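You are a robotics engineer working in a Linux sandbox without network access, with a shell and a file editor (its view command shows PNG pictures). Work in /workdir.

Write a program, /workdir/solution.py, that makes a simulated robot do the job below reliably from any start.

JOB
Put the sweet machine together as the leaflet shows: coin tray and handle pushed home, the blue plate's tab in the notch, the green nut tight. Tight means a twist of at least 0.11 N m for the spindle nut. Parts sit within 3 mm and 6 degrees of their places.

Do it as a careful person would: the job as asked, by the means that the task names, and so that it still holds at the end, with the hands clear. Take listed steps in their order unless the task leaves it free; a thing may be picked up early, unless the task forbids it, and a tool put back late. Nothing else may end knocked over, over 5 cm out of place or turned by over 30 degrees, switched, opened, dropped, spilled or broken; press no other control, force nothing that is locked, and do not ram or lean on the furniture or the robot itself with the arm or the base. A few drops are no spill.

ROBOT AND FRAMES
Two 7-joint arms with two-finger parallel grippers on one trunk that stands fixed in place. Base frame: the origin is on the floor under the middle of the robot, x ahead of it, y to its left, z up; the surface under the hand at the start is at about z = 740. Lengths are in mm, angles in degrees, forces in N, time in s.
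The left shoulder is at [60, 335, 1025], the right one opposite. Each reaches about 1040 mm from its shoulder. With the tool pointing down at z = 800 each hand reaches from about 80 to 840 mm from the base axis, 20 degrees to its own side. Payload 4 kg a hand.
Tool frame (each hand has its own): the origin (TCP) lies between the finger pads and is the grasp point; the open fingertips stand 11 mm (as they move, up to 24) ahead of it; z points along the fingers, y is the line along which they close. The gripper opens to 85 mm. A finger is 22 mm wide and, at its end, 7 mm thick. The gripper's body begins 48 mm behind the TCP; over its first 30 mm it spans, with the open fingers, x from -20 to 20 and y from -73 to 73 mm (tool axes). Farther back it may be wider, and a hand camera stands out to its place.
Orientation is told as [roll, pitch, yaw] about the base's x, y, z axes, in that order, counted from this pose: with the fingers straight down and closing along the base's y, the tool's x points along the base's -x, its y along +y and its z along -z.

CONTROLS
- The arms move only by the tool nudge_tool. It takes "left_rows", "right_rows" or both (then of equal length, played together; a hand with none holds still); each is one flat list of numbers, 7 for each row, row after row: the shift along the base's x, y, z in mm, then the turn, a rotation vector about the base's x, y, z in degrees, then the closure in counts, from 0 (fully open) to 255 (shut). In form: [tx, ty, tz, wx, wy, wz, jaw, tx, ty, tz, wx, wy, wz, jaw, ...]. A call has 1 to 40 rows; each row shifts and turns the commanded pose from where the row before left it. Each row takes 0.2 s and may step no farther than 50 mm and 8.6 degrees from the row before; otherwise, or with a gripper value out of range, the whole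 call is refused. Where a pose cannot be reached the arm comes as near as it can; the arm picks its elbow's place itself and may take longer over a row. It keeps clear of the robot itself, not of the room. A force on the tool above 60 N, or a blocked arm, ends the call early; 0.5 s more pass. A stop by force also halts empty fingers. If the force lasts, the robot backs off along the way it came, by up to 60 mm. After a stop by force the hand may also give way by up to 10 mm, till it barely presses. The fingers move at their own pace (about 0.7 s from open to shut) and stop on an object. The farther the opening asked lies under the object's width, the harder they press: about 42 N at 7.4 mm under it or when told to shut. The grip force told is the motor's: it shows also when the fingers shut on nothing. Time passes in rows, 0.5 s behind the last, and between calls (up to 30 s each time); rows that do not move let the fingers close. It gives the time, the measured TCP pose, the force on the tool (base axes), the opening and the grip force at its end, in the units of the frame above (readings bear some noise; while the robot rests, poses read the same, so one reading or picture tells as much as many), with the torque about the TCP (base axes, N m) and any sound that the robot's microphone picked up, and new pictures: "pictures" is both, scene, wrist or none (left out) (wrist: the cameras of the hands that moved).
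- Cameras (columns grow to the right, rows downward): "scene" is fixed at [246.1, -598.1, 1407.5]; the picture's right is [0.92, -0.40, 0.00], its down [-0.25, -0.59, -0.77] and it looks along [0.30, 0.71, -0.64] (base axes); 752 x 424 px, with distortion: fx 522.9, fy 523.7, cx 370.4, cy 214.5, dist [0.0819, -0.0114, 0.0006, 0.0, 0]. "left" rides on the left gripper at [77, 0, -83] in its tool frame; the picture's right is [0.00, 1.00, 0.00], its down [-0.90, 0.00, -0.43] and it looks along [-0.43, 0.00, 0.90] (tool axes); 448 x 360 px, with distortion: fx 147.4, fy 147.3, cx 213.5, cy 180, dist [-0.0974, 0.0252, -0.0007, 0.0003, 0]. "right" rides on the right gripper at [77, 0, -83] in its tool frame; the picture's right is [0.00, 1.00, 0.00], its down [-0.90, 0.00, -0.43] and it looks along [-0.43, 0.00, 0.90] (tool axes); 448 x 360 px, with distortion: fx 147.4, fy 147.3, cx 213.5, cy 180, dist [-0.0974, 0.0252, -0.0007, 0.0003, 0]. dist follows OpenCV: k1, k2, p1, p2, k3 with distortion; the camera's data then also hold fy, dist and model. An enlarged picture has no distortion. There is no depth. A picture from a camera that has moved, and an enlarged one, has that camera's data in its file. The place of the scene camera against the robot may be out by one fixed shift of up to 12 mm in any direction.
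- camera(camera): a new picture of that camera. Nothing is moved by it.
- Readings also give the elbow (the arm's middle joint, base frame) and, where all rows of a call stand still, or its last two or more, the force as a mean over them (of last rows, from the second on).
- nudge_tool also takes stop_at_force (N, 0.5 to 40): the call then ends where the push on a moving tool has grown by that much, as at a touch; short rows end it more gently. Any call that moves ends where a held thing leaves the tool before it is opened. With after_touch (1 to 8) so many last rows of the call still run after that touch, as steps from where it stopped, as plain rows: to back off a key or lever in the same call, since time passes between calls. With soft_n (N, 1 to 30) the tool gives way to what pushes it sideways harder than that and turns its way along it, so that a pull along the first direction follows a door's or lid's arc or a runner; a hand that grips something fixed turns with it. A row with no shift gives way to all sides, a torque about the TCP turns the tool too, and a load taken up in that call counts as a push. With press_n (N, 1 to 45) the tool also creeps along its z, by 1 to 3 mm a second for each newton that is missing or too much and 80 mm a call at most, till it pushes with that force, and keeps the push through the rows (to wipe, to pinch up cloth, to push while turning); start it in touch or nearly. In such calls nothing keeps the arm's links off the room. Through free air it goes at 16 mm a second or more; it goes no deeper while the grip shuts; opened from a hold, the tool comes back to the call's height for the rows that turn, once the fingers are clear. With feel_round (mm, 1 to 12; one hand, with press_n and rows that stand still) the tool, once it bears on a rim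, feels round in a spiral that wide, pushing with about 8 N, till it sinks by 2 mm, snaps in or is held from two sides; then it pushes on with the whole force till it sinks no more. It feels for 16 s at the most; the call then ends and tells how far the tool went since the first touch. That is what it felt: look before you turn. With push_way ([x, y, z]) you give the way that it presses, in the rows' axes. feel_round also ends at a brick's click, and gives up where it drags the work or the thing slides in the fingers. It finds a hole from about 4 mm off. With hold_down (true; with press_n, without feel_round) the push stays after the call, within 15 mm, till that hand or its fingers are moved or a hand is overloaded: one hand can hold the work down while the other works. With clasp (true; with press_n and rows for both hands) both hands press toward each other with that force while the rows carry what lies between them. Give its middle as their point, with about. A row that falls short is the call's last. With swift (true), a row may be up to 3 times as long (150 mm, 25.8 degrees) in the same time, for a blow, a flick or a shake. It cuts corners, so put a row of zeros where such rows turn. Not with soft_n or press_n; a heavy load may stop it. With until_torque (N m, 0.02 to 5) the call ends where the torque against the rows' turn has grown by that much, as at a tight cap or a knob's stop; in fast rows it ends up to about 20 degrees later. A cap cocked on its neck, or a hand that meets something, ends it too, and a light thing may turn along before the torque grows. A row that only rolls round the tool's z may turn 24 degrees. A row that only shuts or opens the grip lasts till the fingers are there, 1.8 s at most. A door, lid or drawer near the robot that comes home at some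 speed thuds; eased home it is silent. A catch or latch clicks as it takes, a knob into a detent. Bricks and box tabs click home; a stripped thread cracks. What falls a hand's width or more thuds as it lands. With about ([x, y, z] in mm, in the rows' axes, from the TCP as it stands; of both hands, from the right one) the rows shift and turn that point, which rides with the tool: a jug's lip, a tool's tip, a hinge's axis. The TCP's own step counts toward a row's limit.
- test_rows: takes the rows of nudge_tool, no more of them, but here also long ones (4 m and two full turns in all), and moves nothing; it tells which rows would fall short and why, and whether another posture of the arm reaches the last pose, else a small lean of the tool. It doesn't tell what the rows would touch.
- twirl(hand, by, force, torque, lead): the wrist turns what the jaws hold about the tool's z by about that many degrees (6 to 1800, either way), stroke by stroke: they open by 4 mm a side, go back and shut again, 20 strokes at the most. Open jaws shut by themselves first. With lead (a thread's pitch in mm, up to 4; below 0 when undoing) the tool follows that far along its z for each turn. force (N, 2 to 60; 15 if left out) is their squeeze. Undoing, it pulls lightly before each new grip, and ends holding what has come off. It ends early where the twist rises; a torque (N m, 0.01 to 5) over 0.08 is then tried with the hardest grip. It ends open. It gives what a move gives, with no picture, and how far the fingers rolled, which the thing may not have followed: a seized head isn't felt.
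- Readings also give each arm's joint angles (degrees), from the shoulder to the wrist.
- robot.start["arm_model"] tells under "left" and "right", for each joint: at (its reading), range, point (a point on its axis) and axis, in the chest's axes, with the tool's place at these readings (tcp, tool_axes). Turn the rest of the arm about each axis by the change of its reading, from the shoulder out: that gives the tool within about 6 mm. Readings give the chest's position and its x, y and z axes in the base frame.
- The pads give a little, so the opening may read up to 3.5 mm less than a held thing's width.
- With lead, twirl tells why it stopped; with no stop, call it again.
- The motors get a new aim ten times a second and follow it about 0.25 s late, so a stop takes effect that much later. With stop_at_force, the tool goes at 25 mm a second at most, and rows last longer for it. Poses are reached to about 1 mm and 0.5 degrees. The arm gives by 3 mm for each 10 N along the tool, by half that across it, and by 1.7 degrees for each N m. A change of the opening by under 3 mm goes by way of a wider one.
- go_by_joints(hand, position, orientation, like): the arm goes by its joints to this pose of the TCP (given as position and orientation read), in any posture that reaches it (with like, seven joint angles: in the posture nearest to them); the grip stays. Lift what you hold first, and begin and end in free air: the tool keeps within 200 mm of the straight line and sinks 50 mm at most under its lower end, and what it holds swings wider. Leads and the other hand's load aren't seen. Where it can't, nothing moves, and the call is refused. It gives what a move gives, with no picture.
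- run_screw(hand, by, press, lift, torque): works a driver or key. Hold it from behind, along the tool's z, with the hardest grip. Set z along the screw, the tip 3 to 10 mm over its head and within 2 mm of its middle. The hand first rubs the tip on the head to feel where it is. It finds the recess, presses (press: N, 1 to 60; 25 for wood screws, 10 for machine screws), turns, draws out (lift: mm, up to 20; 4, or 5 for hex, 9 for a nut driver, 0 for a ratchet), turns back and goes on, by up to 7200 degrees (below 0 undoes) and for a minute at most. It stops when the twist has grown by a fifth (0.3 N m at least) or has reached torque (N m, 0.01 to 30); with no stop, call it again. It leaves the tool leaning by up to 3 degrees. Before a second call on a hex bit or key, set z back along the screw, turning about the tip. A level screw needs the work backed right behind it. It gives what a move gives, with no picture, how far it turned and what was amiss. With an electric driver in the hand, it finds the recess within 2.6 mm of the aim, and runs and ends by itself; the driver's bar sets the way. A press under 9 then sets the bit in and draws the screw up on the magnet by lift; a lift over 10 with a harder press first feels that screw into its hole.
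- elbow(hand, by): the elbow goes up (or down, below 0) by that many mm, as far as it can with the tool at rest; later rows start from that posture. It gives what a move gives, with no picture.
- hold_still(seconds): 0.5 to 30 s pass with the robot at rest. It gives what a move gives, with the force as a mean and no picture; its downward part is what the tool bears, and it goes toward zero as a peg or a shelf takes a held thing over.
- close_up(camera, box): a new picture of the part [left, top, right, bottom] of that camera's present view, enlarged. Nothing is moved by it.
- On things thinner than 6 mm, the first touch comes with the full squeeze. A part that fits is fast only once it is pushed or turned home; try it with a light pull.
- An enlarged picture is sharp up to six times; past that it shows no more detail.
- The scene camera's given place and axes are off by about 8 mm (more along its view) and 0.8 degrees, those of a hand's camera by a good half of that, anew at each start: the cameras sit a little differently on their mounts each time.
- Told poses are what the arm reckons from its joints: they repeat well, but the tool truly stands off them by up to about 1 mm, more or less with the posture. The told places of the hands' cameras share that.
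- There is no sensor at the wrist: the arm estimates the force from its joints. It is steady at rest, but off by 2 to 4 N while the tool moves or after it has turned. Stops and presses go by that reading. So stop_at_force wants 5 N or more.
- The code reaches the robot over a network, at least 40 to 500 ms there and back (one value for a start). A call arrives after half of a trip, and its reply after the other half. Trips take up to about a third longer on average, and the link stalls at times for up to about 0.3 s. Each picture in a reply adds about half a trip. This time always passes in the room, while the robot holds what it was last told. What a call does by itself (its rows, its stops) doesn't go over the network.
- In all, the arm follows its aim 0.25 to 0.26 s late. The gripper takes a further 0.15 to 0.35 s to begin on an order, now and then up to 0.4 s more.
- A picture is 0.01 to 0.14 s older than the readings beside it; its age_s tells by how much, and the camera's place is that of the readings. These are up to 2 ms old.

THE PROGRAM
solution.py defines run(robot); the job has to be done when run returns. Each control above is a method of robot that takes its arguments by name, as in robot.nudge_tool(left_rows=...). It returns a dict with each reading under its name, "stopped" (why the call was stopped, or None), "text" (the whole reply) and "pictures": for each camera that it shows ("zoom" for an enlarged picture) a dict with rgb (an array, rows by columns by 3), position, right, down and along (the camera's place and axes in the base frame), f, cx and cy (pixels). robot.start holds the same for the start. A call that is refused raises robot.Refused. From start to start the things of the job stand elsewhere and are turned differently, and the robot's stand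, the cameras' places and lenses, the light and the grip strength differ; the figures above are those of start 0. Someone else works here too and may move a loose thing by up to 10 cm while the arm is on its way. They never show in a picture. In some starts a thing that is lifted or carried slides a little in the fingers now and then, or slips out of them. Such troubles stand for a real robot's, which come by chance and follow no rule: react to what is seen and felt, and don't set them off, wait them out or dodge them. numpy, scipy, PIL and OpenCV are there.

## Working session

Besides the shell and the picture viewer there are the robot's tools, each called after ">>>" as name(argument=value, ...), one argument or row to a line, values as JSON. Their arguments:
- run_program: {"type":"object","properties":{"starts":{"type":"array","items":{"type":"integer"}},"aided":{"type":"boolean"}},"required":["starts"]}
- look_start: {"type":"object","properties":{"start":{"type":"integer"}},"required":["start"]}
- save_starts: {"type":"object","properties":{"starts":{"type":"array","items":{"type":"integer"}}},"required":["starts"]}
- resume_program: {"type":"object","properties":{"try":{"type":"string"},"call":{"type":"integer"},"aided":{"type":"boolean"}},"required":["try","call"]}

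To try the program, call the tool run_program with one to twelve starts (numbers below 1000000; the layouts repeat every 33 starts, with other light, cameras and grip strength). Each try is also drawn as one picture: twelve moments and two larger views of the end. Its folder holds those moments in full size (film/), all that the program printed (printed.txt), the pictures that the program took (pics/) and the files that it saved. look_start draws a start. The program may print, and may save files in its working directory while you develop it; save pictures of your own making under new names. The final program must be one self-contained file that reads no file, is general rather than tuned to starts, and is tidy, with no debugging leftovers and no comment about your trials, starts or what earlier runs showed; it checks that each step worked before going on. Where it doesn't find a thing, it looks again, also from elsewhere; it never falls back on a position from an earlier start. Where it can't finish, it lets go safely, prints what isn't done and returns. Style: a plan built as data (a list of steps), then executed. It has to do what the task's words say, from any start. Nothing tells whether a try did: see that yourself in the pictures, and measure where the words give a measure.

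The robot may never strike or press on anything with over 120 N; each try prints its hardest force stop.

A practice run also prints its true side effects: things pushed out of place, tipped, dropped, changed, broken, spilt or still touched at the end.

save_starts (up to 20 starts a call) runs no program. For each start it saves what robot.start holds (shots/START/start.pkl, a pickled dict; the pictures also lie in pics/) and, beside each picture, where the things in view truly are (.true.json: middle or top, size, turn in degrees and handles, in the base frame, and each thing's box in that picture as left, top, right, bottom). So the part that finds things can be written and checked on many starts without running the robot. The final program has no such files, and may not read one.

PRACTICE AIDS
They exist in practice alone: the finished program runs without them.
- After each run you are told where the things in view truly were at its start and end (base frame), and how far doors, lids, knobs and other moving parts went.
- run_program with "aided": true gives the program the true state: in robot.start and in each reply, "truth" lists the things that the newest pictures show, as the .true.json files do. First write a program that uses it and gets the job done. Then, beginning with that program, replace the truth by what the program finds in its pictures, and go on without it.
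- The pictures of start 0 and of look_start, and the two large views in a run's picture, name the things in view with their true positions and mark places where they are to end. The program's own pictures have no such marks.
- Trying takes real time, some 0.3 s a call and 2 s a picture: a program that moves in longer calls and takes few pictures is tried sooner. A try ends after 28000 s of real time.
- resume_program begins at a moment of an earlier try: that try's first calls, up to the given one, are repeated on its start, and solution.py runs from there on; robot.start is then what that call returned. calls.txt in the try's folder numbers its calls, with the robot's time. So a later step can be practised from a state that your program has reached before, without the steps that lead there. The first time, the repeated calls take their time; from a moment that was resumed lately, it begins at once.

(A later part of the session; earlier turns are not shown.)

```bash
cd /workdir && wc -l src/*.py && cat src/e_plan.py
```

```text
  238 src/a_geom.py
  168 src/b_parts.py
  304 src/c_vision.py
  158 src/d_arm.py
  201 src/e_plan.py
  675 src/f_task.py
   81 src/z_dev.py
 1825 total
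# ---------------------------------------------------------------- choosing grasps and places

Grasp = namedtuple("Grasp", "cost arm grip spin")
Stand = namedtuple("Stand", "cost frame room blockers")

HOVER, RUN_UP = 55.0, 32.0
TALLEST_STRANGER = TABLE + 215
RUNS = {TRAY: 108.0, HANDLE: 22.0}
BASE_OUTLINE = [(-68, -68, 0), (-25, -94, 0), (25, -94, 0), (68, -68, 0), (68, 68, 0), (-68, 68, 0)]


def cells_of(points):
    return np.clip(np.round((points - GRID[0, 0])[..., :2] / CELL), 0, np.array(GRID.shape[:2]) - 1).astype(np.int32)


def cover(points):
    """The table's cells within the outline of these points."""
    outline = cv2.convexHull(cells_of(points)[:, ::-1].copy())
    return cv2.fillConvexPoly(np.zeros(GRID.shape[:2], np.uint8), outline, 1) > 0


def depth_in(cells):
    return CELL * np.minimum(cv2.distanceTransform(cells.astype(np.uint8), cv2.DIST_L2, 5), 250)


def lookup(cells, points):
    return cells[tuple(np.moveaxis(cells_of(points), -1, 0))]


def glide(start, goal, number):
    """Level poses from one to another."""
    shift, turn = goal[:3, 3] - start[:3, 3], wrap(yaw_of(goal) - yaw_of(start))
    return [flat(*(start[:3, 3] + share * shift), yaw_of(start) + share * turn) for share in np.linspace(0, 1, number)]


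def bother(parts):
    """What it costs to move these parts aside."""
    return sum(0.6 + (part.size / 55) ** 3 for part in parts)


class Layout:
    """Where the parts are, where the table is bare, and where things of no concern to the job may stand.

    Doubt is how far the parts may truly be from their frames.
    """

    def __init__(self, arms):
        self.arms, self.frames, self.doubt = arms, {}, 15.0
        self.bare_depth, self.strange_depth = np.zeros(GRID.shape[:2]), np.full(GRID.shape[:2], 99.0)
        self.strange, self.work_area = self.strange_depth > 0, None

    def map_table(self, views):
        skins = [carry(frame, part.skin) for part, frame in self.frames.items()]
        under = np.any([cover(points) for points in skins], 0)
        hidden = np.any([cover(view.on_level(view.pixels(points), TABLE)) for view in views for points in skins], 0)
        bare = depth_in(~under) < 10
        for view in views:
            shade = np.log(sample(view.image, view.pixels(GRID)) + 8)
            even = cv2.morphologyEx(shade, cv2.MORPH_GRADIENT, np.ones((3, 3))).max(-1) < 0.22
            bare |= even & (colour_map(view, BARE) > 0.5)
        free = cv2.medianBlur((bare | (depth_in(~hidden) < 14)).astype(np.uint8), 5) > 0
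        regions = cv2.connectedComponents((depth_in(free) > 12).astype(np.uint8))[1]
        free = depth_in(~np.isin(regions, regions[under & (regions > 0)])) < 14
        if self.work_area is None:
            self.work_area = cover(np.vstack(skins + [arm.shoulder for arm in self.arms]))
        outside = depth_in(~self.work_area)
        self.strange = depth_in(~free) > CELL
        self.bare_depth = depth_in(free & (depth_in(~bare) < 10) & (outside < 45))
        self.strange_depth = depth_in(~(self.work_area | (free & bare))) + 0.3 * outside

    def cells_under(self, part):
        return cover(carry(self.frames[part], part.skin))

    def screens(self, seen):
        return [(part.bulk, frame) for part, frame in self.frames.items() if part is not seen and part.opaque]

    def clearance(self, points, ignored=None):
        """How near points may come to the parts, up to 40."""
        least = 40.0
        for part, frame in self.frames.items():
            near = points[length(points - carry(frame, part.middle)) < part.size + least]
            if part is not ignored and len(near):
                least = min(least, distance_to(part.bulk, carry(inverse(frame), near)).min())
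        return least - self.doubt

    def straying(self, points):
        """How far low points reach in among things that are not the job's."""
        return lookup(self.strange_depth, points[points[:, 2] < TALLEST_STRANGER]).max(initial=0)

    def crowding(self, tool, opening, ignored=None):
        """How cramped the hand is in a pose; infinite where it would touch, or lie low among strange things."""
        points = carry(tool, hand_skin(opening))
        room, straying = self.clearance(points, ignored), self.straying(points)
        if room < 1.5 or points[:, 2].min() < TABLE - 1 or (lean_of(tool) < 135 and straying > 20):
            return np.inf
        return 3 * ramp(room, 15, 0) ** 2 + straying / 20

    def lifted_clear(self, path, body, low):
        """A path of the tool, raised so that the body it carries clears everything; if low, no sooner than need be."""
        allowed = max(self.straying(carry(end, body)) for end in (path[0], path[-1])) + 10
        ends, heights = (path[0][2, 3], path[-1][2, 3]), []
        for tool in path:
            for height in count(min(ends), 10):
                points = carry(at_height(tool, height), body)
                if points[:, 2].min() > TABLE + 20 and self.straying(points) <= allowed and self.clearance(points) > 18:
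                    heights.append(height)
                    break
        if not low:
            return [at_height(tool, max(tool[2, 3], *heights)) for tool in path]
        heights = np.max([[ends[0]] + heights[:-1], heights, heights[1:] + [ends[1]]], 0)
        heights = np.minimum(np.maximum.accumulate(heights), np.maximum.accumulate(heights[::-1])[::-1])
        return [at_height(tool, height) for tool, height in zip(path, heights)]

    def best_grasp(self, part, frame, route, favourite, rescuing=False):
        """The easiest way to take a part from a pose along a route of poses, spun as its symmetry allows."""
        known, spins = {}, range(0, 360, max(part.period, 30))

        def cost(arm, tool, opening):
            key = arm.side, (np.round(tool, 2) + 0.0).tobytes()
            if key not in known:
                strain = max(arm.strain(tool), arm.strain(raised(tool, 25)))
                known[key] = strain if np.isinf(strain) else strain + self.crowding(tool, opening, part)
            return known[key]

        chosen = Grasp(np.inf, None, None, None)
        for arm, grip in product(self.arms, part.grips + (part.rescues if rescuing else [])):
            taking = grip.cost + cost(arm, frame @ grip.tool, grip.opening) + 0.3 * (arm is not favourite)
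            for spin in spins if taking < chosen.cost else ():
                tools = [goal @ flat(yaw=spin) @ grip.hold for goal in route]
                total = (taking + max(cost(arm, tool, grip.opening) for tool in tools)
                         + abs(wrap(heading_of(tools[0]) - heading_of(frame @ grip.tool))) / 360)
                if total < chosen.cost:
                    chosen = Grasp(total, arm, grip, flat(yaw=spin))
        return chosen

    def can_take(self, part, moves, rescuing=False):
        """Tells whether a hand could get at a part once some parts have moved to other poses."""
        trial = copy(self)
        trial.frames = self.frames | moves
        frame = trial.frames[part]
        return trial.best_grasp(part, frame, [frame], None, rescuing or lean_of(frame) > 45).cost < np.inf

    def free_spots(self, part, frame, kept_free, rest=0):
        """Poses for a part on bare table, clear of the others and of the cells kept free; the handiest first."""
        taken = np.any([self.cells_under(other) for other in self.frames if other is not part], 0)
        room = np.minimum(np.minimum(depth_in(~taken), self.bare_depth), depth_in(~kept_free) + 9)
        middles, found = GRID[::3, ::3][room[::3, ::3] > 20], []
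        handiest = 180 if rest else -90 if part in RUNS else yaw_of(frame)
        for turn in (0, 30, -30, 60, -60, 90, -90) if rest or part.period == 360 else (0,):
            lying = flat(yaw=handiest + turn) @ part.rests[rest]
            least = lookup(room, middles + carry(lying, part.skin)[:, None]).min(0, initial=99)
            costs = length((middles - frame[:3, 3])[:, :2]) / 150 + 3 * ramp(least, 35, 10) + abs(turn) / 90
            found += [(cost, middle, lying) for cost, middle in zip(costs[least > 10], middles[least > 10])]
        found.sort(key=lambda option: option[0])
        return [pose(middle) @ lying for _, middle, lying in found[:60] + found[60:3000:20]]

    def stand_strain(self, stand, part):
        """How awkward a part is to put on, in its first grip, with the base standing so."""
        frame = pose(stand[:3, 3] + 25 * UP) if part is NUT else stand
        tools = [frame @ flat(y=-run) @ part.seat @ part.grips[0].tool for run in (RUNS.get(part, 0), 0)]
        return (min(max(arm.strain(tool) for tool in tools) for arm in self.arms) / 2
                + self.straying(carry(tools[0], hand_skin(32))) / 30)

    def best_stand(self, loose):
        """Where the base should stand for the next steps, the cells which that needs, and the parts in the way.

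        While the tray is loose the front has to be free; after that the nut has to be in reach from straight above.
        """
        base = self.frames[BASE]
        options = [(0.0, base)] + [
            (1.5 + np.hypot(x, y) / 80 + abs(wrap(yaw - yaw_of(base))) / 120, flat(*(base[:3, 3] + (x, y, 0)), yaw))
            for x, y, yaw in product(range(-160, 61, 20), range(-120, 121, 20), (yaw_of(base), *range(-150, -29, 15)))]
        cells = {part: self.cells_under(part) for part in loose}
        chosen = Stand(np.inf, None, None, None)
        for cost, stand in sorted(options, key=lambda option: option[0]):
            if cost >= chosen.cost:
                break
            slack = 0 if stand is base else 8
            nut_cost = self.stand_strain(pose((slack, 0, 0)) @ stand, NUT)
            if TRAY in loose:
                cost += min(nut_cost, 2.5) + self.stand_strain(stand, TRAY) + self.stand_strain(stand, HANDLE)
            else:
                cost += nut_cost + self.stand_strain(stand, HANDLE)
            if cost >= chosen.cost:
                continue
            lane, elbow_room = (cover(carry(stand, bar(half + slack, -run - slack, -60, 0, 1).corners))
                                & (TRAY in loose) for half, run in ((41, 200), (75, 300)))
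            poses = [base] + glide(flat(*stand[:3, 3], yaw_of(base)), stand, 9)
            swept = cover(np.vstack([carry(frame, BASE_OUTLINE) for frame in poses])) & (stand is not base)
            barred = {TRAY: swept, GLOBE: swept | elbow_room, LID: swept | elbow_room}
            blockers = [part for part in loose if np.any(cells[part] & barred.get(part, swept | lane))]
            cost += np.sum(self.strange & (swept | lane)) / 3
            if stand is not base and cost + bother(blockers) < chosen.cost:
                blockers += [part for part in loose if part not in blockers
                             and not self.can_take(part, {BASE: stand}) and self.can_take(part, {})]
            cost += bother(blockers)
            if cost < chosen.cost and all(self.free_spots(part, self.frames[part], swept | lane) for part in blockers):
                chosen = Stand(cost, stand, swept | lane, sorted(blockers, key=lambda part: -part.size))
        return chosen
```

```bash
cd /workdir && cat src/f_task.py | head -520
```

```text
# ---------------------------------------------------------------- the work

Load = namedtuple("Load", "part grasp held")
Gate = namedtuple("Gate", "before after")

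# Where each part is lined up and where it is then brought, as shifts from its seat.
GATES = {
    TRAY: [Gate((0, -83.5, 1.2), (0, 0, 0.1))],
    HANDLE: [Gate((0, -18, 0), (0, 0, 0))],
    GEAR: [Gate((0, 0, 73), (0, 0, 0))],
    WHEEL: [Gate((0, 0, 55), (0, 0, 0))],
    PLATE: [Gate((0, 0, 33), (0, 0, 20)), Gate((0, 0, 8), (0, 0, 0))],
    NUT: [Gate((0, 0, 18), (0, 0, 7.5))],
    GLOBE: [Gate((0, 0, 15.5), (0, 0, 0))],
    LID: [Gate((0, 0, 11), (0, 0, 0))],
}
ENTRIES = {TRAY: (0, -RUNS[TRAY], 1.2), HANDLE: (0, -RUNS[HANDLE], 0), GLOBE: (0, 0, 58)}

# Sideways shifts at which a part is tried at a gate, in turn.
TRIES = [(0, 0), (0, 0.9), (0, -0.9), (0.8, 0), (-0.8, 0), (0, 1.8), (0, -1.8), (0.8, 1), (-0.8, -1), (-0.8, 1),
         (0.8, -1), (0, 2.7), (0, -2.7), (1.6, 0), (-1.6, 0)]

# How a part may have slid between the fingers: across them, along them, and tipped.
SLIDES, SINKS, TIPS = np.arange(-10.5, 11, 1.5), np.arange(-7.5, 8, 2.5), (-15, -10, -6, -3, 0, 3, 6, 10, 15)

STATIONS = [("right", pointing((490, -120, 1070), 0, 11)), ("left", pointing((490, 180, 1070), 0, 11)),
            ("left", pointing((600, 150, 1050), 0, 20)), ("left", pointing((400, 330, 1050), 0, 15)),
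            ("right", pointing((600, -130, 1050), 0, 20)), ("right", pointing((400, -290, 1050), 0, 15)),
            ("right", pointing((370, 20, 1020), 0, 10))]
# Heading from the arm's own bearing, tilt and height of the views that measure a camera's mount.
MOUNT_VIEWS = ((0, 20, 280), (-85, 0, 200), (-85, 15, 80), (0, 0, 80), (85, 15, 80), (85, 0, 200))

# Parts so plain in outline and colour that other things may pass for them.
PLAIN = (TRAY, HANDLE)

PITCH, THREAD, TIGHT = 1.25, 6 * 360, 0.11
ROLL_LIMIT = 155
EMPTY_GAP = 1.5


def entry_of(part):
    return ENTRIES.get(part, GATES[part][0].before)


def host_of(part):
    return GLOBE if part is LID else BASE


class Assembly:
    def __init__(self, robot):
        self.robot = robot
        self.arms = {side: Arm(robot, side) for side in ("right", "left")}
        self.layout = Layout(list(self.arms.values()))
        self.frames = self.layout.frames
        self.arm, self.load, self.doubtful, self.screwed = None, None, None, 0.0
        self.fitted, self.calibrated, self.kept_free = [], [], ~self.layout.strange
        self.disturbed, self.lost = set(), set()

    def loose(self):
        return [part for part in PARTS if part is not BASE and part not in self.fitted]

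    # ------------------------------------------------------------ moving

    def use(self, arm):
        """Makes an arm the working one; the other goes out of the way."""
        if arm is not self.arm:
            for self.arm in self.arms.values():
                if self.arm is not arm:
                    self.travel(self.arm.rest)
            self.arm = arm

    def way_to(self, goal):
        """A path up, across and down to a tool pose that the arm can follow from its posture, if there is one."""
        arm, step = self.arm, 22 if self.load else 35
        goal, body = arm.within_reach(goal), hand_skin(round(max(arm.opening, arm.gap)))
        if self.load:
            body = np.vstack([body, carry(self.load.held, self.load.part.skin)])
        for winding in arm.windings(goal):
            across = self.layout.lifted_clear([arm.aim] + between(arm.aim, goal, step, winding), body, bool(self.load))
            path = [arm.within_reach(tool) for ends in pairwise([arm.aim, *across, goal, goal])
                    for tool in between(*ends, 1.3 * step)]
            if arm.can_follow(path):
                return path
        return None

    def travel(self, goal):
        """Goes through free air to a tool pose, unwinding the arm first where it needs that."""
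        arm = self.arm
        if length(arm.aim[:3, 3] - arm.tool[:3, 3]) > 3:
            arm.aim = arm.tool
        path = self.way_to(goal) if self.load or not arm.is_wound() else None
        if not path:
            arm.unwind()
            path = self.way_to(goal)
        self.checked(arm.follow(path) if path else "the arm finds no way to go")

    def checked(self, stopped):
        """Raises where a move was stopped or the fingers no longer hold their part as they should."""
        if self.load and abs(self.arm.gap - self.load.grasp.grip.width) > 3.5:
            raise Trouble(f"the {self.load.part.name} is not firm in the fingers")
        if stopped:
            raise Trouble(stopped)

    # ------------------------------------------------------------ looking

    def view_of(self, part, frame, margin=15):
        screens = self.layout.screens(part)
        if self.load and self.load.part is not part and self.load.part.opaque:
            screens.append((self.load.part.bulk, self.arm.tool @ self.load.held))
        return self.arm.look_at(carry(frame, part.middle), part.size + margin, screens)

    def place(self, part, frame):
        """Notes where a part is; what is fitted to the base moves with it."""
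        if part is BASE:
            for rider in self.fitted:
                self.frames[rider] = frame @ inverse(self.frames[BASE]) @ self.frames[rider]
        self.frames[part] = frame

    def sightings(self, view, part, spot, rests):
        """The ways in which a part may lie at a spot, as far as a view bears them out.

        From above an upturned nut shows the upright outline as well, so there a fallen pose wins a near tie.
        A part that was disturbed and has since been missed may be perched on something.
        """
        spread, depths = (ON_TABLE, (0,)) if self.arm in self.calibrated else (UPRIGHT, (-9, 0, 9))
        for rest, depth in product(rests, depths):
            (score, frame), fallen = recognise(view, part, raised(spot, depth) @ rest, 15, spread), lean_of(rest) > 1
            if score > (CERTAIN if fallen else SURE):
                yield Sighting(score * (1.13 if fallen and part is NUT else 1), at_height(frame, TABLE + rest[2, 3]))
        if part in self.lost:
            yield recognise_perched(view, part, [spot @ perch for perch in part.perches])

    def is_genuine(self, part, frame):
        """Tells a plain part from things of like outline, by a second look from elsewhere.

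        What is higher or lower than the table then seems to have moved.
        """
        here = self.arm.aim
        self.travel(at_height(flat(y=np.copysign(110, frame[1, 3] - here[1, 3])) @ here, TABLE + 330))
        view = self.view_of(part, frame)
        self.travel(here)
        score, again = recognise(view, part, frame, 15, swing=10)
        _log('GENUINE %.2f' % score, score and '%.1f %.2f' % (length(carry(again, part.middle) - carry(frame, part.middle)), gleam(view, again)))
        return (score > SURE and length(carry(again, part.middle) - carry(frame, part.middle)) < 6
                and (part is not HANDLE or gleam(view, again) > 0.3))

    def search(self, part, wide, to_beat=0.0):
        """Looks closely at the likeliest places in a wide view; gives the merit of the best find so far."""
        rests = part.rests if part in self.disturbed else part.rests[:1]
        cells = np.abs(GRID[..., 1] - wide.camera[1, 3]) < 200
        for other, frame in self.frames.items():
            if other.radius > part.radius:
                cells &= length((GRID - carry(frame, other.middle))[..., :2]) > 0.7 * other.radius
        options = candidates(wide, part, rests, cells)
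        for option in options[:5]:
            if option.score > max(0.15, 0.7 * options[0].score, 0.9 * to_beat):
                view, spot = self.view_of(part, option.frame), flat(*carry(option.frame, part.middle)[:2], TABLE)
                score, frame = best(seen for seen in self.sightings(view, part, spot, rests)
                                    if part is BASE or view.shows(carry(seen.frame, part.skin)).mean() > 0.6)
                if option.score * score > to_beat and (part not in PLAIN or self.is_genuine(part, frame)):
                    to_beat = option.score * score
                    self.place(part, frame)
        return to_beat

    def survey(self):
        """Finds the base and every loose part, from as many places as that takes.

        The plain parts have to wait till the cameras' mounts are known.
        """
        merits = {part: 0.0 for part in [BASE] + self.loose() if not (part in PLAIN and self.layout.doubt)}
        views = []
        for side, station in STATIONS:
            self.use(self.arms[side])
            self.arm.opening = 85
            self.travel(station)
            views.append(self.arm.look_wide())
            merits = {part: self.search(part, views[-1], merit) for part, merit in merits.items()}
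            missing = [part for part in merits if not merits[part] and not (part is BASE and GEAR in self.fitted)]
            if len(views) > 1 and not missing:
                return self.layout.map_table(views)
        if self.disturbed:
            self.lost |= self.disturbed & set(missing)
            self.disturbed |= set(missing) - {BASE}
        raise Trouble("found no " + ", no ".join(part.name for part in missing))

    def measure(self, part, swing=20):
        """Looks at a part where it should be, else round about; gives how far it was from there."""
        before = self.frames[part]
        view = self.view_of(part, before)
        found = recognise(view, part, before, 15, swing=swing)
        if part in self.lost:
            found = best([found, recognise_perched(view, part, [before], swing)])
        if found.score > SURE:
            self.place(part, found.frame)
        elif part in self.fitted or not self.search(part, self.arm.look_wide()):
            self.lost |= self.disturbed.intersection([part], self.loose())
            raise Trouble(f"the {part.name} is not where it was")
        return length(carry(self.frames[part], part.skin) - carry(before, part.skin)).max()

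    def measure_load(self):
        """Looks how the held part lies in the fingers; one that goes in from the front has to hang level."""
        part, tool = self.load.part, self.arm.tool
        before = tool @ self.load.held
        view, pivot = self.view_of(part, before, 8), before @ self.load.grasp.grip.pivot

        def best_of(spread, sinks=(0,), tips=(0,)):
            guesses = [shifted(pivot, (x, 0, z, 0, tip, 0)) @ before for x, z, tip in product(SLIDES, sinks, tips)]
            return best_fit(view, part, [before] + likeliest(view, part, guesses), spread, pivot)

        if part in RUNS:
            found, needed = best_of(HELD_LEVEL), max(0.65, best_of(HELD_TIPPED, tips=TIPS).score - 0.2)
        else:
            found, needed = best_fit(view, part, [before], HELD_ANYHOW, pivot), 0.5
            if found.score < 0.9:
                found = best_of(HELD_ANYHOW, SINKS, TIPS)
        if found.score < needed:
            raise Trouble(f"the {part.name} does not lie in the fingers as it should")
        self.load = self.load._replace(held=inverse(tool) @ found.frame)

    def calibrate(self, side):
        """Finds how a hand's camera sits on its mount, from views all round one part."""
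        arm = self.arms[side]
        self.use(arm)
        part = min((WHEEL, PLATE), key=lambda target: length(self.frames[target][:3, 3] - arm.shoulder))
        frame, views = self.frames[part], []
        middle = carry(frame, part.middle)
        for heading, tilt, height in MOUNT_VIEWS:
            tool = pointing(middle, arm.bearing(pointing(middle)) + heading, tilt) @ flat(x=-height / 4, z=-height)
            while self.layout.crowding(arm.within_reach(tool), 85) > 0.3:
                tool = raised(tool, 15)
            self.travel(raised(tool, 10))
            views.append(self.view_of(part, frame, 30))
        frame, change = fit(views, part, frame, ON_TABLE + MOUNT_PLAY, (12, 10, 8, 6, 4, 3, 2, 1.3, 0.8, 0.5, 0.5))
        for view in views:
            view.camera = view.camera @ pose(change[6:9], change[9:])
        if min(agreement(view, part, frame) for view in views) < 0.5:
            raise Trouble(f"the {side} camera's views of the {part.name} disagree")
        arm.mount = arm.mount @ pose(change[6:9], change[9:])
        self.calibrated.append(arm)
        if len(self.calibrated) == len(self.arms):
            self.layout.doubt, self.layout.work_area = 0.0, None

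    # ------------------------------------------------------------ taking and putting down

    def take(self, part, choose):
        """Grips a part by the grasp that choose gives for where it lies, after a close look."""
        for _ in range(4):
            grasp = choose()
            if np.isinf(grasp.cost):
                raise Trouble(f"cannot get at the {part.name}")
            self.use(grasp.arm)
            self.arm.opening = grasp.grip.opening
            back = RUN_UP + 10 if lean_of(self.frames[part]) > 45 else 0
            self.travel(raised(self.frames[part] @ grasp.grip.tool @ flat(z=-back), HOVER))
            if self.measure(BASE if part in RUNS and part in self.fitted else part) < 8:
                break
        else:
            raise Trouble(f"the {part.name} does not stay put")
        tool = self.frames[part] @ grasp.grip.tool
        self.arm.settle(self.arm.within_reach(tool @ flat(z=-RUN_UP)), tool[:3, 2])
        self.checked(self.arm.move(tool, 5, stop_at_force=14))
        self.arm.open(0)
        x, _, z = carry(inverse(self.arm.tool), tool[:3, 3])
        self.load = Load(part, grasp, pose((x, 0, z)) @ inverse(grasp.grip.hold))
        self.checked(None)

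    def lift(self):
        del self.frames[self.load.part]
        self.disturbed.add(self.load.part)
        self.lost.discard(self.load.part)
        self.checked(self.arm.move(raised(self.arm.aim, 12), 4))

    def let_go(self):
        """Eases off, opens the fingers and draws them clear."""
        arm, load = self.arm, self.load
        self.place(load.part, arm.tool @ load.held)
        self.load = None
        give = (arm.tool - arm.aim)[:3, 3]
        if np.abs(give).max() > 1:
            arm.move(pose(give - np.clip(give, -0.7, 0.7)) @ arm.aim)
        self.draw_back(load.grasp.grip.opening)

    def draw_back(self, opening):
        arm = self.arm
        arm.open(opening)
        path = [arm.within_reach(arm.aim @ flat(z=-back)) for back in (3, 8, 16, 28, 42, HOVER, HOVER)]
        self.checked(arm.follow(path))

    def put_down(self, spot):
        self.travel(raised(spot, 40) @ inverse(self.load.held))
        self.arm.move(raised(spot, -1) @ inverse(self.load.held), 4, stop_at_force=12)
        self.checked(None)
        part = self.load.part
        self.let_go()
        self.frames[part] = spot
        if lean_of(spot) < 1:
            self.measure(part)
        else:
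            self.survey()

    def seat(self, part):
        return flat(*self.frames[host_of(part)][:2, 3], TABLE, yaw_of(self.frames[BASE])) @ part.seat

    def fitting_grasp(self, part, frame):
        route = [self.seat(part) @ pose(shift) for shift in (entry_of(part), GATES[part][-1].after)]
        return self.layout.best_grasp(part, frame, route, self.arm)

    def shift_aside(self, part, suits=lambda spot: True, rests=(0,)):
        """Moves a part to the nearest free spot that suits, turned so that it is easy to take again."""
        rescuing = lean_of(self.frames[part]) > 45 or not self.layout.can_take(part, {})
        for spot in chain(*(self.layout.free_spots(part, self.frames[part], self.kept_free, rest) for rest in rests)):
            def choose():
                return self.layout.best_grasp(part, self.frames[part], [spot], self.arm, rescuing)

            if choose().cost < np.inf and suits(spot):
                self.take(part, choose)
                self.lift()
                return self.put_down(spot @ self.load.grasp.spin)
        raise Trouble(f"no room to move the {part.name} to")

    def make_way(self, part):
        """Where a neighbour keeps the hands from a part, moves the neighbour aside."""
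        if not self.layout.can_take(part, {}, rescuing=True):
            for other in self.loose():
                if other is not part and self.layout.can_take(part, {other: flat()}, rescuing=True):
                    return self.shift_aside(other, lambda spot: self.layout.can_take(part, {other: spot}, True))

    def stand_up(self, part):
        """Brings a fallen part upright, by way of its other rests where one grip cannot do it."""
        def effort(frame):
            goals = [flat(*carry(frame, part.middle)[:2], TABLE, yaw) @ rest
                     for rest, yaw in product(part.rests, (90, 180, 270)) if lean_of(rest) < lean_of(frame) - 60]
            return min((self.layout.best_grasp(part, frame, [goal], self.arm, True).cost for goal in goals), default=0)

        def suits(spot):
            return all(effort(shifted(pose(spot[:3, 3]), (0, 0, 0, 0, 0, yaw)) @ spot) < np.inf for yaw in (-8, 8))

        self.frames[part] = min((self.frames[part] @ end for end in part.ends), key=effort)
        for _ in part.rests:
            self.shift_aside(part, suits, range(len(part.rests)))
            if lean_of(self.frames[part]) < 45:
                return
        raise Trouble(f"the {part.name} does not come upright")

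    # ------------------------------------------------------------ the base

    def make_room(self):
        """Brings the base within reach with its front to the robot, and clears the tray's way."""
        for _ in range(10):
            stand = self.layout.best_stand(self.loose())
            if stand.frame is None:
                raise Trouble("there is no place for the base")
            self.kept_free = stand.room
            stays = stand.frame is self.frames[BASE]
            for part in stand.blockers:
                self.make_way(part)
                self.shift_aside(part, lambda spot: self.layout.can_take(part, {part: spot, BASE: stand.frame}))
            self.kept_free = np.zeros_like(stand.room)
            if stays:
                return
            if not stand.blockers:
                self.drag(stand.frame)
        raise Trouble("the base does not go where it is needed")

    def drag(self, stand):
        """Slides the base by its rim toward a stand, first shifting and then turning it, as far as one grip allows."""
        def course():
            halfway = flat(*stand[:3, 3], yaw_of(self.frames[BASE]))
            return (glide(self.frames[BASE], halfway, int(length(stand[:3, 3] - self.frames[BASE][:3, 3]) / 15) + 2)
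                    + glide(halfway, stand, int(abs(wrap(yaw_of(stand) - yaw_of(halfway))) / 12) + 2)[1:])

        def costs(arm, grip):
            each = np.array([arm.strain(raised(frame @ grip.tool, 25))
                             + self.layout.crowding(frame @ grip.tool, grip.opening, BASE) for frame in course()])
            return each[np.isfinite(np.cumsum(each))]

        def choose():
            options = [(arm, grip, costs(arm, grip)) for arm, grip in product(self.arms.values(), BASE.grips)]
            return min((Grasp(grip.cost + each.max() - len(each) / 2 if len(each) > 1 else np.inf, arm, grip, None)
                        for arm, grip, each in options), key=lambda grasp: grasp.cost)

        self.take(BASE, choose)
        arm, grip = self.arm, self.load.grasp.grip
        path = [arm.aim]
        for frame in course()[:len(costs(arm, grip))]:
            path += between(path[-1], raised(frame @ grip.tool, 4), 5, turn_step=5)
        arm.follow(path + [raised(path[-1], -4)], stop_at_force=38)
        self.let_go()
        self.place(BASE, flat(*self.frames[BASE][:2, 3], TABLE, yaw_of(self.frames[BASE])))
        self.measure(BASE, swing=40)

    # ------------------------------------------------------------ fitting

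    def lay_ready(self, part):
        """Sees to it that a loose part lies so that one grip can bring it to its seat."""
        self.make_way(part)
        if lean_of(self.frames[part]) > 45:
            self.stand_up(part)
        if np.isinf(self.fitting_grasp(part, self.frames[part]).cost):
            self.shift_aside(part, lambda spot: self.fitting_grasp(part, spot).cost < np.inf)

    def fit_part(self, part):
        """Takes a part, lines it up by eye and slides it onto its seat."""
        if part not in self.fitted:
            self.lay_ready(part)
        self.take(part, lambda: self.fitting_grasp(part, self.frames[part]))
        self.doubtful = part
        started = part in self.fitted
        if started:
            self.fitted.remove(part)
            del self.frames[part]
        else:
            self.lift()
            self.bring()
        home = started and part in RUNS and self.push(self.tool_at((0, 0, 0)), self.seat(part)[:3, 1]) < 2.2
        if not home and not all(self.pass_gate(gate) for gate in GATES[part]):
            self.arm.move(self.tool_at(entry_of(part)), 5)
            raise Trouble(f"the {part.name} does not go in")
        self.fitted.append(part)
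        self.let_go()
        if part in RUNS and not started:
            return self.keep_home(part, leeway=1.5)
        self.verify(part, GATES[part][-1].after)
        self.doubtful = None

    def keep_home(self, part, leeway=2.9):
        """Looks at a part that was pushed in, and pushes it again unless it is home."""
        self.doubtful = part
        if part in self.fitted and self.is_home(part, (0, 0, 0), leeway):
            self.doubtful = None
        else:
            self.fit_part(part)

    def tool_at(self, shift):
        """The tool's pose that has the held part at a shift from its seat."""
        return self.seat(self.load.part) @ pose(shift) @ self.load.grasp.spin @ inverse(self.load.held)

    def bring(self):
        """Carries the held part to where its way in begins, with a look at it and at what it goes onto."""
        arm, part = self.arm, self.load.part
        up, back = {TRAY: (50, 15), HANDLE: (45, 15), GLOBE: (15, 0)}.get(part, (22, part.radius + 10))
        for _ in range(3):
            entry = self.tool_at(entry_of(part))
            self.travel(pose(up * UP - back * around(heading_of(entry))) @ entry)
            if self.measure(host_of(part)) < 10:
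                break
        self.measure_load()
        entry = self.tool_at(entry_of(part))
        self.checked(arm.move(arm.within_reach(raised(entry, 12))) or arm.move(entry, 5))

    def pass_gate(self, gate):
        """Slides the held part through a gate, trying a little to the side where it catches; tells if it went."""
        arm = self.arm
        self.checked(arm.move(self.tool_at(gate.before), 5))
        for x, y in TRIES:
            self.measure_load()
            start, goal = self.tool_at(gate.before), self.tool_at(gate.after)
            way = unit(goal[:3, 3] - start[:3, 3])
            aside = x * start[:3, 1] + y * np.cross(way, start[:3, 1])
            arm.settle(pose(aside) @ start, way)
            arm.move(pose(aside + 6.5 * way) @ start, 2)
            self.checked(None)
            entered = (arm.aim - arm.tool)[:3, 3] @ way < 1.6
            if entered and self.push(pose(aside) @ goal, way) < (3.5 if self.load.part in RUNS else 2.2):
                return True
            self.checked(arm.move(pose(aside) @ start, 4))
        return False

    def push(self, goal, way):
        """Pushes the held part gently along a way, a little past a tool pose; gives how far it stayed short."""
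        self.arm.move(pose((3.5 if self.load.part in RUNS else 1.5) * way) @ goal, 4, stop_at_force=12)
        self.checked(None)
        return (goal - self.arm.tool)[:3, 3] @ way

    def seating(self, part, expected=None):
        """Looks for a part on its way into the base, first in the pose expected; tells if it is there.

        The black tray shows only faint edges in its slot, so its picture is brightened.
        """
        seat, way = self.seat(part), np.array(GATES[part][0].before, float)
        spread = IN_FRONT if part in RUNS else ON_RIM if part in (GLOBE, LID) else ON_SPINDLE
        exposure, enough = (2, 0.62) if part is TRAY else (1, SURE if expected is None else 0.6)

        def best_of(view, guesses):
            view.image *= exposure
            sightings = [best_fit(view, part, [guess], spread, guess) for guess in guesses]
            return best(seen for seen in sightings if carry(inverse(seat), seen.frame[:3, 3]) @ unit(way) > -4.5)

        found = NOTHING if expected is None else best_of(self.view_of(part, expected), [expected])
        if found.score < CERTAIN:
            view = self.view_of(part, seat @ pose(way / 2), 10 + length(way) / 3)
            guesses = [guess for share in np.linspace(0, 1, int(length(way) / 3) + 2)
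                       for guess in turned(part, seat @ pose(share * way), 0 if part in RUNS else 180, (0, 0, 0))]
            found = best([found, best_of(view, likeliest(view, part, guesses))])
        _log('SEATING', part.name, '%.2f' % found.score, expected is None)
        if found.score < enough:
            return False
        self.place(part, found.frame)
        return True

    def face(self, part, anew=False):
        """Has a camera look at a part's seat, from a new place if need be, and measures the base from there."""
        def station(arm):
            if part in RUNS:
                return arm.within_reach(self.frames[BASE] @ pointing((0, -170, 105), 90, 30))
            over = self.seat(part)[:3, 3] + (part.skin[:, 2].max() + entry_of(part)[2] + 35) * UP
            return arm.within_reach(pointing(over, arm.bearing(pointing(over)), 10))

        if anew or part in RUNS:
            self.use(min(self.arms.values(), key=lambda arm: arm.strain(station(arm)) + 2 * (arm is not self.arm)))
            if np.isinf(self.arm.strain(station(self.arm))):
                raise Trouble(f"cannot get a view of the {part.name}'s place")
            self.arm.opening = 85
            self.travel(station(self.arm))
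        if part not in (GLOBE, LID):
            self.measure(BASE)

    def is_home(self, part, wanted, leeway):
        """Looks whether a part has come all the way to the shift wanted from its seat."""
        self.face(part)
```

```bash
cd /workdir && sed -n 520,680p src/f_task.py
```

```text
        self.face(part)
        seat = self.seat(part) @ pose(wanted)
        expected = seat if part in RUNS else seat @ flat(yaw=yaw_of(inverse(seat) @ self.frames[part]))
        if not self.seating(part, expected):
            raise Trouble(f"the {part.name} is not to be seen in its place")
        relative = inverse(seat) @ self.frames[part]
        marks = part.skin[part.skin[:, 1] > 50] if part is PLATE else part.skin
        short = np.max((carry(relative, marks) - marks) @ unit(np.array(GATES[part][0].before)))
        angle = abs(yaw_of(relative)) if part is PLATE else lean_of(relative)
        _log('VERIFY', part.name, _f(relative[:3, 3]), _f(turn_of(relative)), '%.1f' % short)
        return short < leeway and angle < 5.5 and (part in RUNS or length(relative[:2, 3]) < 2.3)

    def verify(self, part, wanted=(0, 0, 0)):
        if not self.is_home(part, wanted, 4 if part in (GEAR, WHEEL, NUT) else 2.9):
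            raise Trouble(f"the {part.name} does not sit right")

    def over_nut(self, arm):
        """The tool's pose on the nut's flats that leaves the most room to screw it down."""
        nut = flat(*self.frames[BASE][:2, 3], self.frames[NUT][2, 3], yaw_of(self.frames[NUT]))
        return min((nut @ grip.tool for grip in NUT.grips if not grip.cost),
                   key=lambda tool: abs(wrap(heading_of(tool) - arm.bearing(tool) - 110)))

    def sunk(self, angle=0.0):
        """How far the nut has gone down its thread once it is turned on by an angle."""
        return PITCH * min(self.screwed + angle, THREAD) / 360

    def stroke(self, top):
        """Turns the nut on as far as the wrist or the nut goes; tells if it stopped and bore the twist.

        The twist is read from how much the torque drops as the fingers open, which is free of the reading's drift.
        """
        arm, grip = self.arm, NUT.grips[0]
        arm.settle(raised(top, -self.sunk()), -UP)
        arm.open(0)
        if abs(arm.gap - grip.width) > 3.5:
            raise Trouble("the nut is not between the fingers")
        left = max(THREAD - self.screwed, 0)
        free, most, angles = left - 90, min(left + 25, ROLL_LIMIT - arm.roll), [0.0]
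        while angles[-1] < most:
            angles.append(min(most, angles[-1] + (15 if angles[-1] < free else 2)))
        press = 0 if self.screwed else 1.5
        stopped = arm.follow([raised(top, -self.sunk(angle) - press) @ flat(yaw=angle) for angle in angles],
                             until_torque=0.7 if free > most else 0.35)
        if stopped:
            arm.follow([arm.aim @ flat(yaw=angle) for angle in (0.5, 1, 1.5, 2, 2, 2)])
        twist = arm.twist
        arm.open(grip.opening)
        self.screwed += wrap(heading_of(top) - heading_of(arm.aim) - most / 2) + most / 2
        _log('STROKE %.0f relief %.2f' % (self.screwed, twist - arm.twist), bool(stopped))
        if length((arm.tool - top)[:2, 3]) > 4:
            raise Trouble("the hand has strayed from the nut")
        return twist - arm.twist > 2.5 * TIGHT and (bool(stopped) or self.screwed > THREAD + 5)

    def tighten(self):
        """Screws the nut down, stroke by stroke, till it is tight."""
        self.use(min(self.arms.values(),
                     key=lambda arm: length(arm.wrist(self.over_nut(arm))) - 10 * (arm is self.arm)))
        arm = self.arm
        arm.opening = NUT.grips[0].opening
        self.travel(raised(self.over_nut(arm), 30))
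        if self.measure(BASE) > 8 or not self.seating(NUT, self.frames[NUT]):
            raise Trouble("the nut is not where it was")
        self.checked(arm.move(self.over_nut(arm), 5, stop_at_force=14))
        top, firm = raised(self.over_nut(arm), self.sunk()), 0
        for _ in range(30):
            firm = firm + 1 if self.stroke(top @ flat(yaw=heading_of(top) - heading_of(arm.aim))) else 0
            if firm >= (1 if self.screwed > THREAD - 5 else 3):
                break
            back = NUT.period * ((ROLL_LIMIT + arm.roll) // NUT.period)
            self.checked(arm.follow([arm.aim @ flat(yaw=-angle) for angle in np.linspace(0, back, 15)]))
        else:
            raise Trouble("the nut does not come tight")
        self.draw_back(arm.opening)
        self.verify(NUT)
        self.verify(PLATE)

    def stand_back(self):
        for self.arm in (self.arm, *self.arms.values()):
            self.travel(self.arm.rest)

    # ------------------------------------------------------------ mishaps

    def free_hand(self):
        """Puts down what the working hand holds, and draws the fingers clear."""
        arm, load = self.arm, self.load
        if load and load.part not in self.frames and arm.gap > EMPTY_GAP:
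            self.load = load._replace(grasp=load.grasp._replace(grip=load.grasp.grip._replace(width=arm.gap)))
            for spot in self.layout.free_spots(load.part, arm.tool @ load.held, self.kept_free):
                tool = spot @ inverse(load.held)
                if arm.strain(tool) + self.layout.crowding(tool, load.grasp.grip.opening) < 3:
                    return self.put_down(spot)
        self.load = None
        with suppress(Trouble):
            self.draw_back(load.grasp.grip.opening if load else arm.opening or NUT.grips[0].opening)

    def recover(self):
        """Frees the hand after a mishap and looks the machine and the table over afresh."""
        self.free_hand()
        part = self.doubtful
        if part:
            self.fitted = [other for other in self.fitted if other is not part]
            self.frames.pop(part, None)
            with suppress(Trouble):
                self.face(part, anew=True)
                if self.seating(part):
                    self.fitted.append(part)
        self.survey()
        if part not in self.fitted:
            self.doubtful = None
        if not self.layout.doubt and not self.fitted:
            self.make_room()


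Step = namedtuple("Step", "what action arguments")

PLAN = [
    Step("find the parts", Assembly.survey, ()),
    Step("measure the left camera's mount", Assembly.calibrate, ("left",)),
    Step("measure the right camera's mount", Assembly.calibrate, ("right",)),
    Step("measure where the parts lie", Assembly.survey, ()),
    Step("make room in front of the base", Assembly.make_room, ()),
    Step("push the coin tray home", Assembly.fit_part, (TRAY,)),
    Step("bring the spindle within reach", Assembly.make_room, ()),
    Step("see that the coin tray is still home", Assembly.keep_home, (TRAY,)),
    Step("push the wing handle home", Assembly.fit_part, (HANDLE,)),
    Step("put the drive gear on the spindle", Assembly.fit_part, (GEAR,)),
    Step("put the pocket wheel on the spindle", Assembly.fit_part, (WHEEL,)),
    Step("put the cover plate on, its tab in the notch", Assembly.fit_part, (PLATE,)),
    Step("put the nut on the spindle", Assembly.fit_part, (NUT,)),
    Step("tighten the nut", Assembly.tighten, ()),
    Step("see that the wing handle is still home", Assembly.keep_home, (HANDLE,)),
    Step("put the globe on", Assembly.fit_part, (GLOBE,)),
    Step("put the lid on", Assembly.fit_part, (LID,)),
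    Step("take the hands away", Assembly.stand_back, ()),
]
ATTEMPTS = 8


def run(robot):
    job = Assembly(robot)
    for number, step in enumerate(PLAN):
        for attempt in range(ATTEMPTS):
            try:
                if attempt:
                    job.recover()
                step.action(job, *step.arguments)
                break
            except (Trouble, robot.Refused) as trouble:
                print(f"{step.what}: {trouble}")
        else:
            with suppress(Trouble, robot.Refused):
                job.free_hand()
                job.stand_back()
            print("Not done: " + "; ".join(left.what for left in PLAN[number:]))
            return
    print("The sweet machine is put together.")
```

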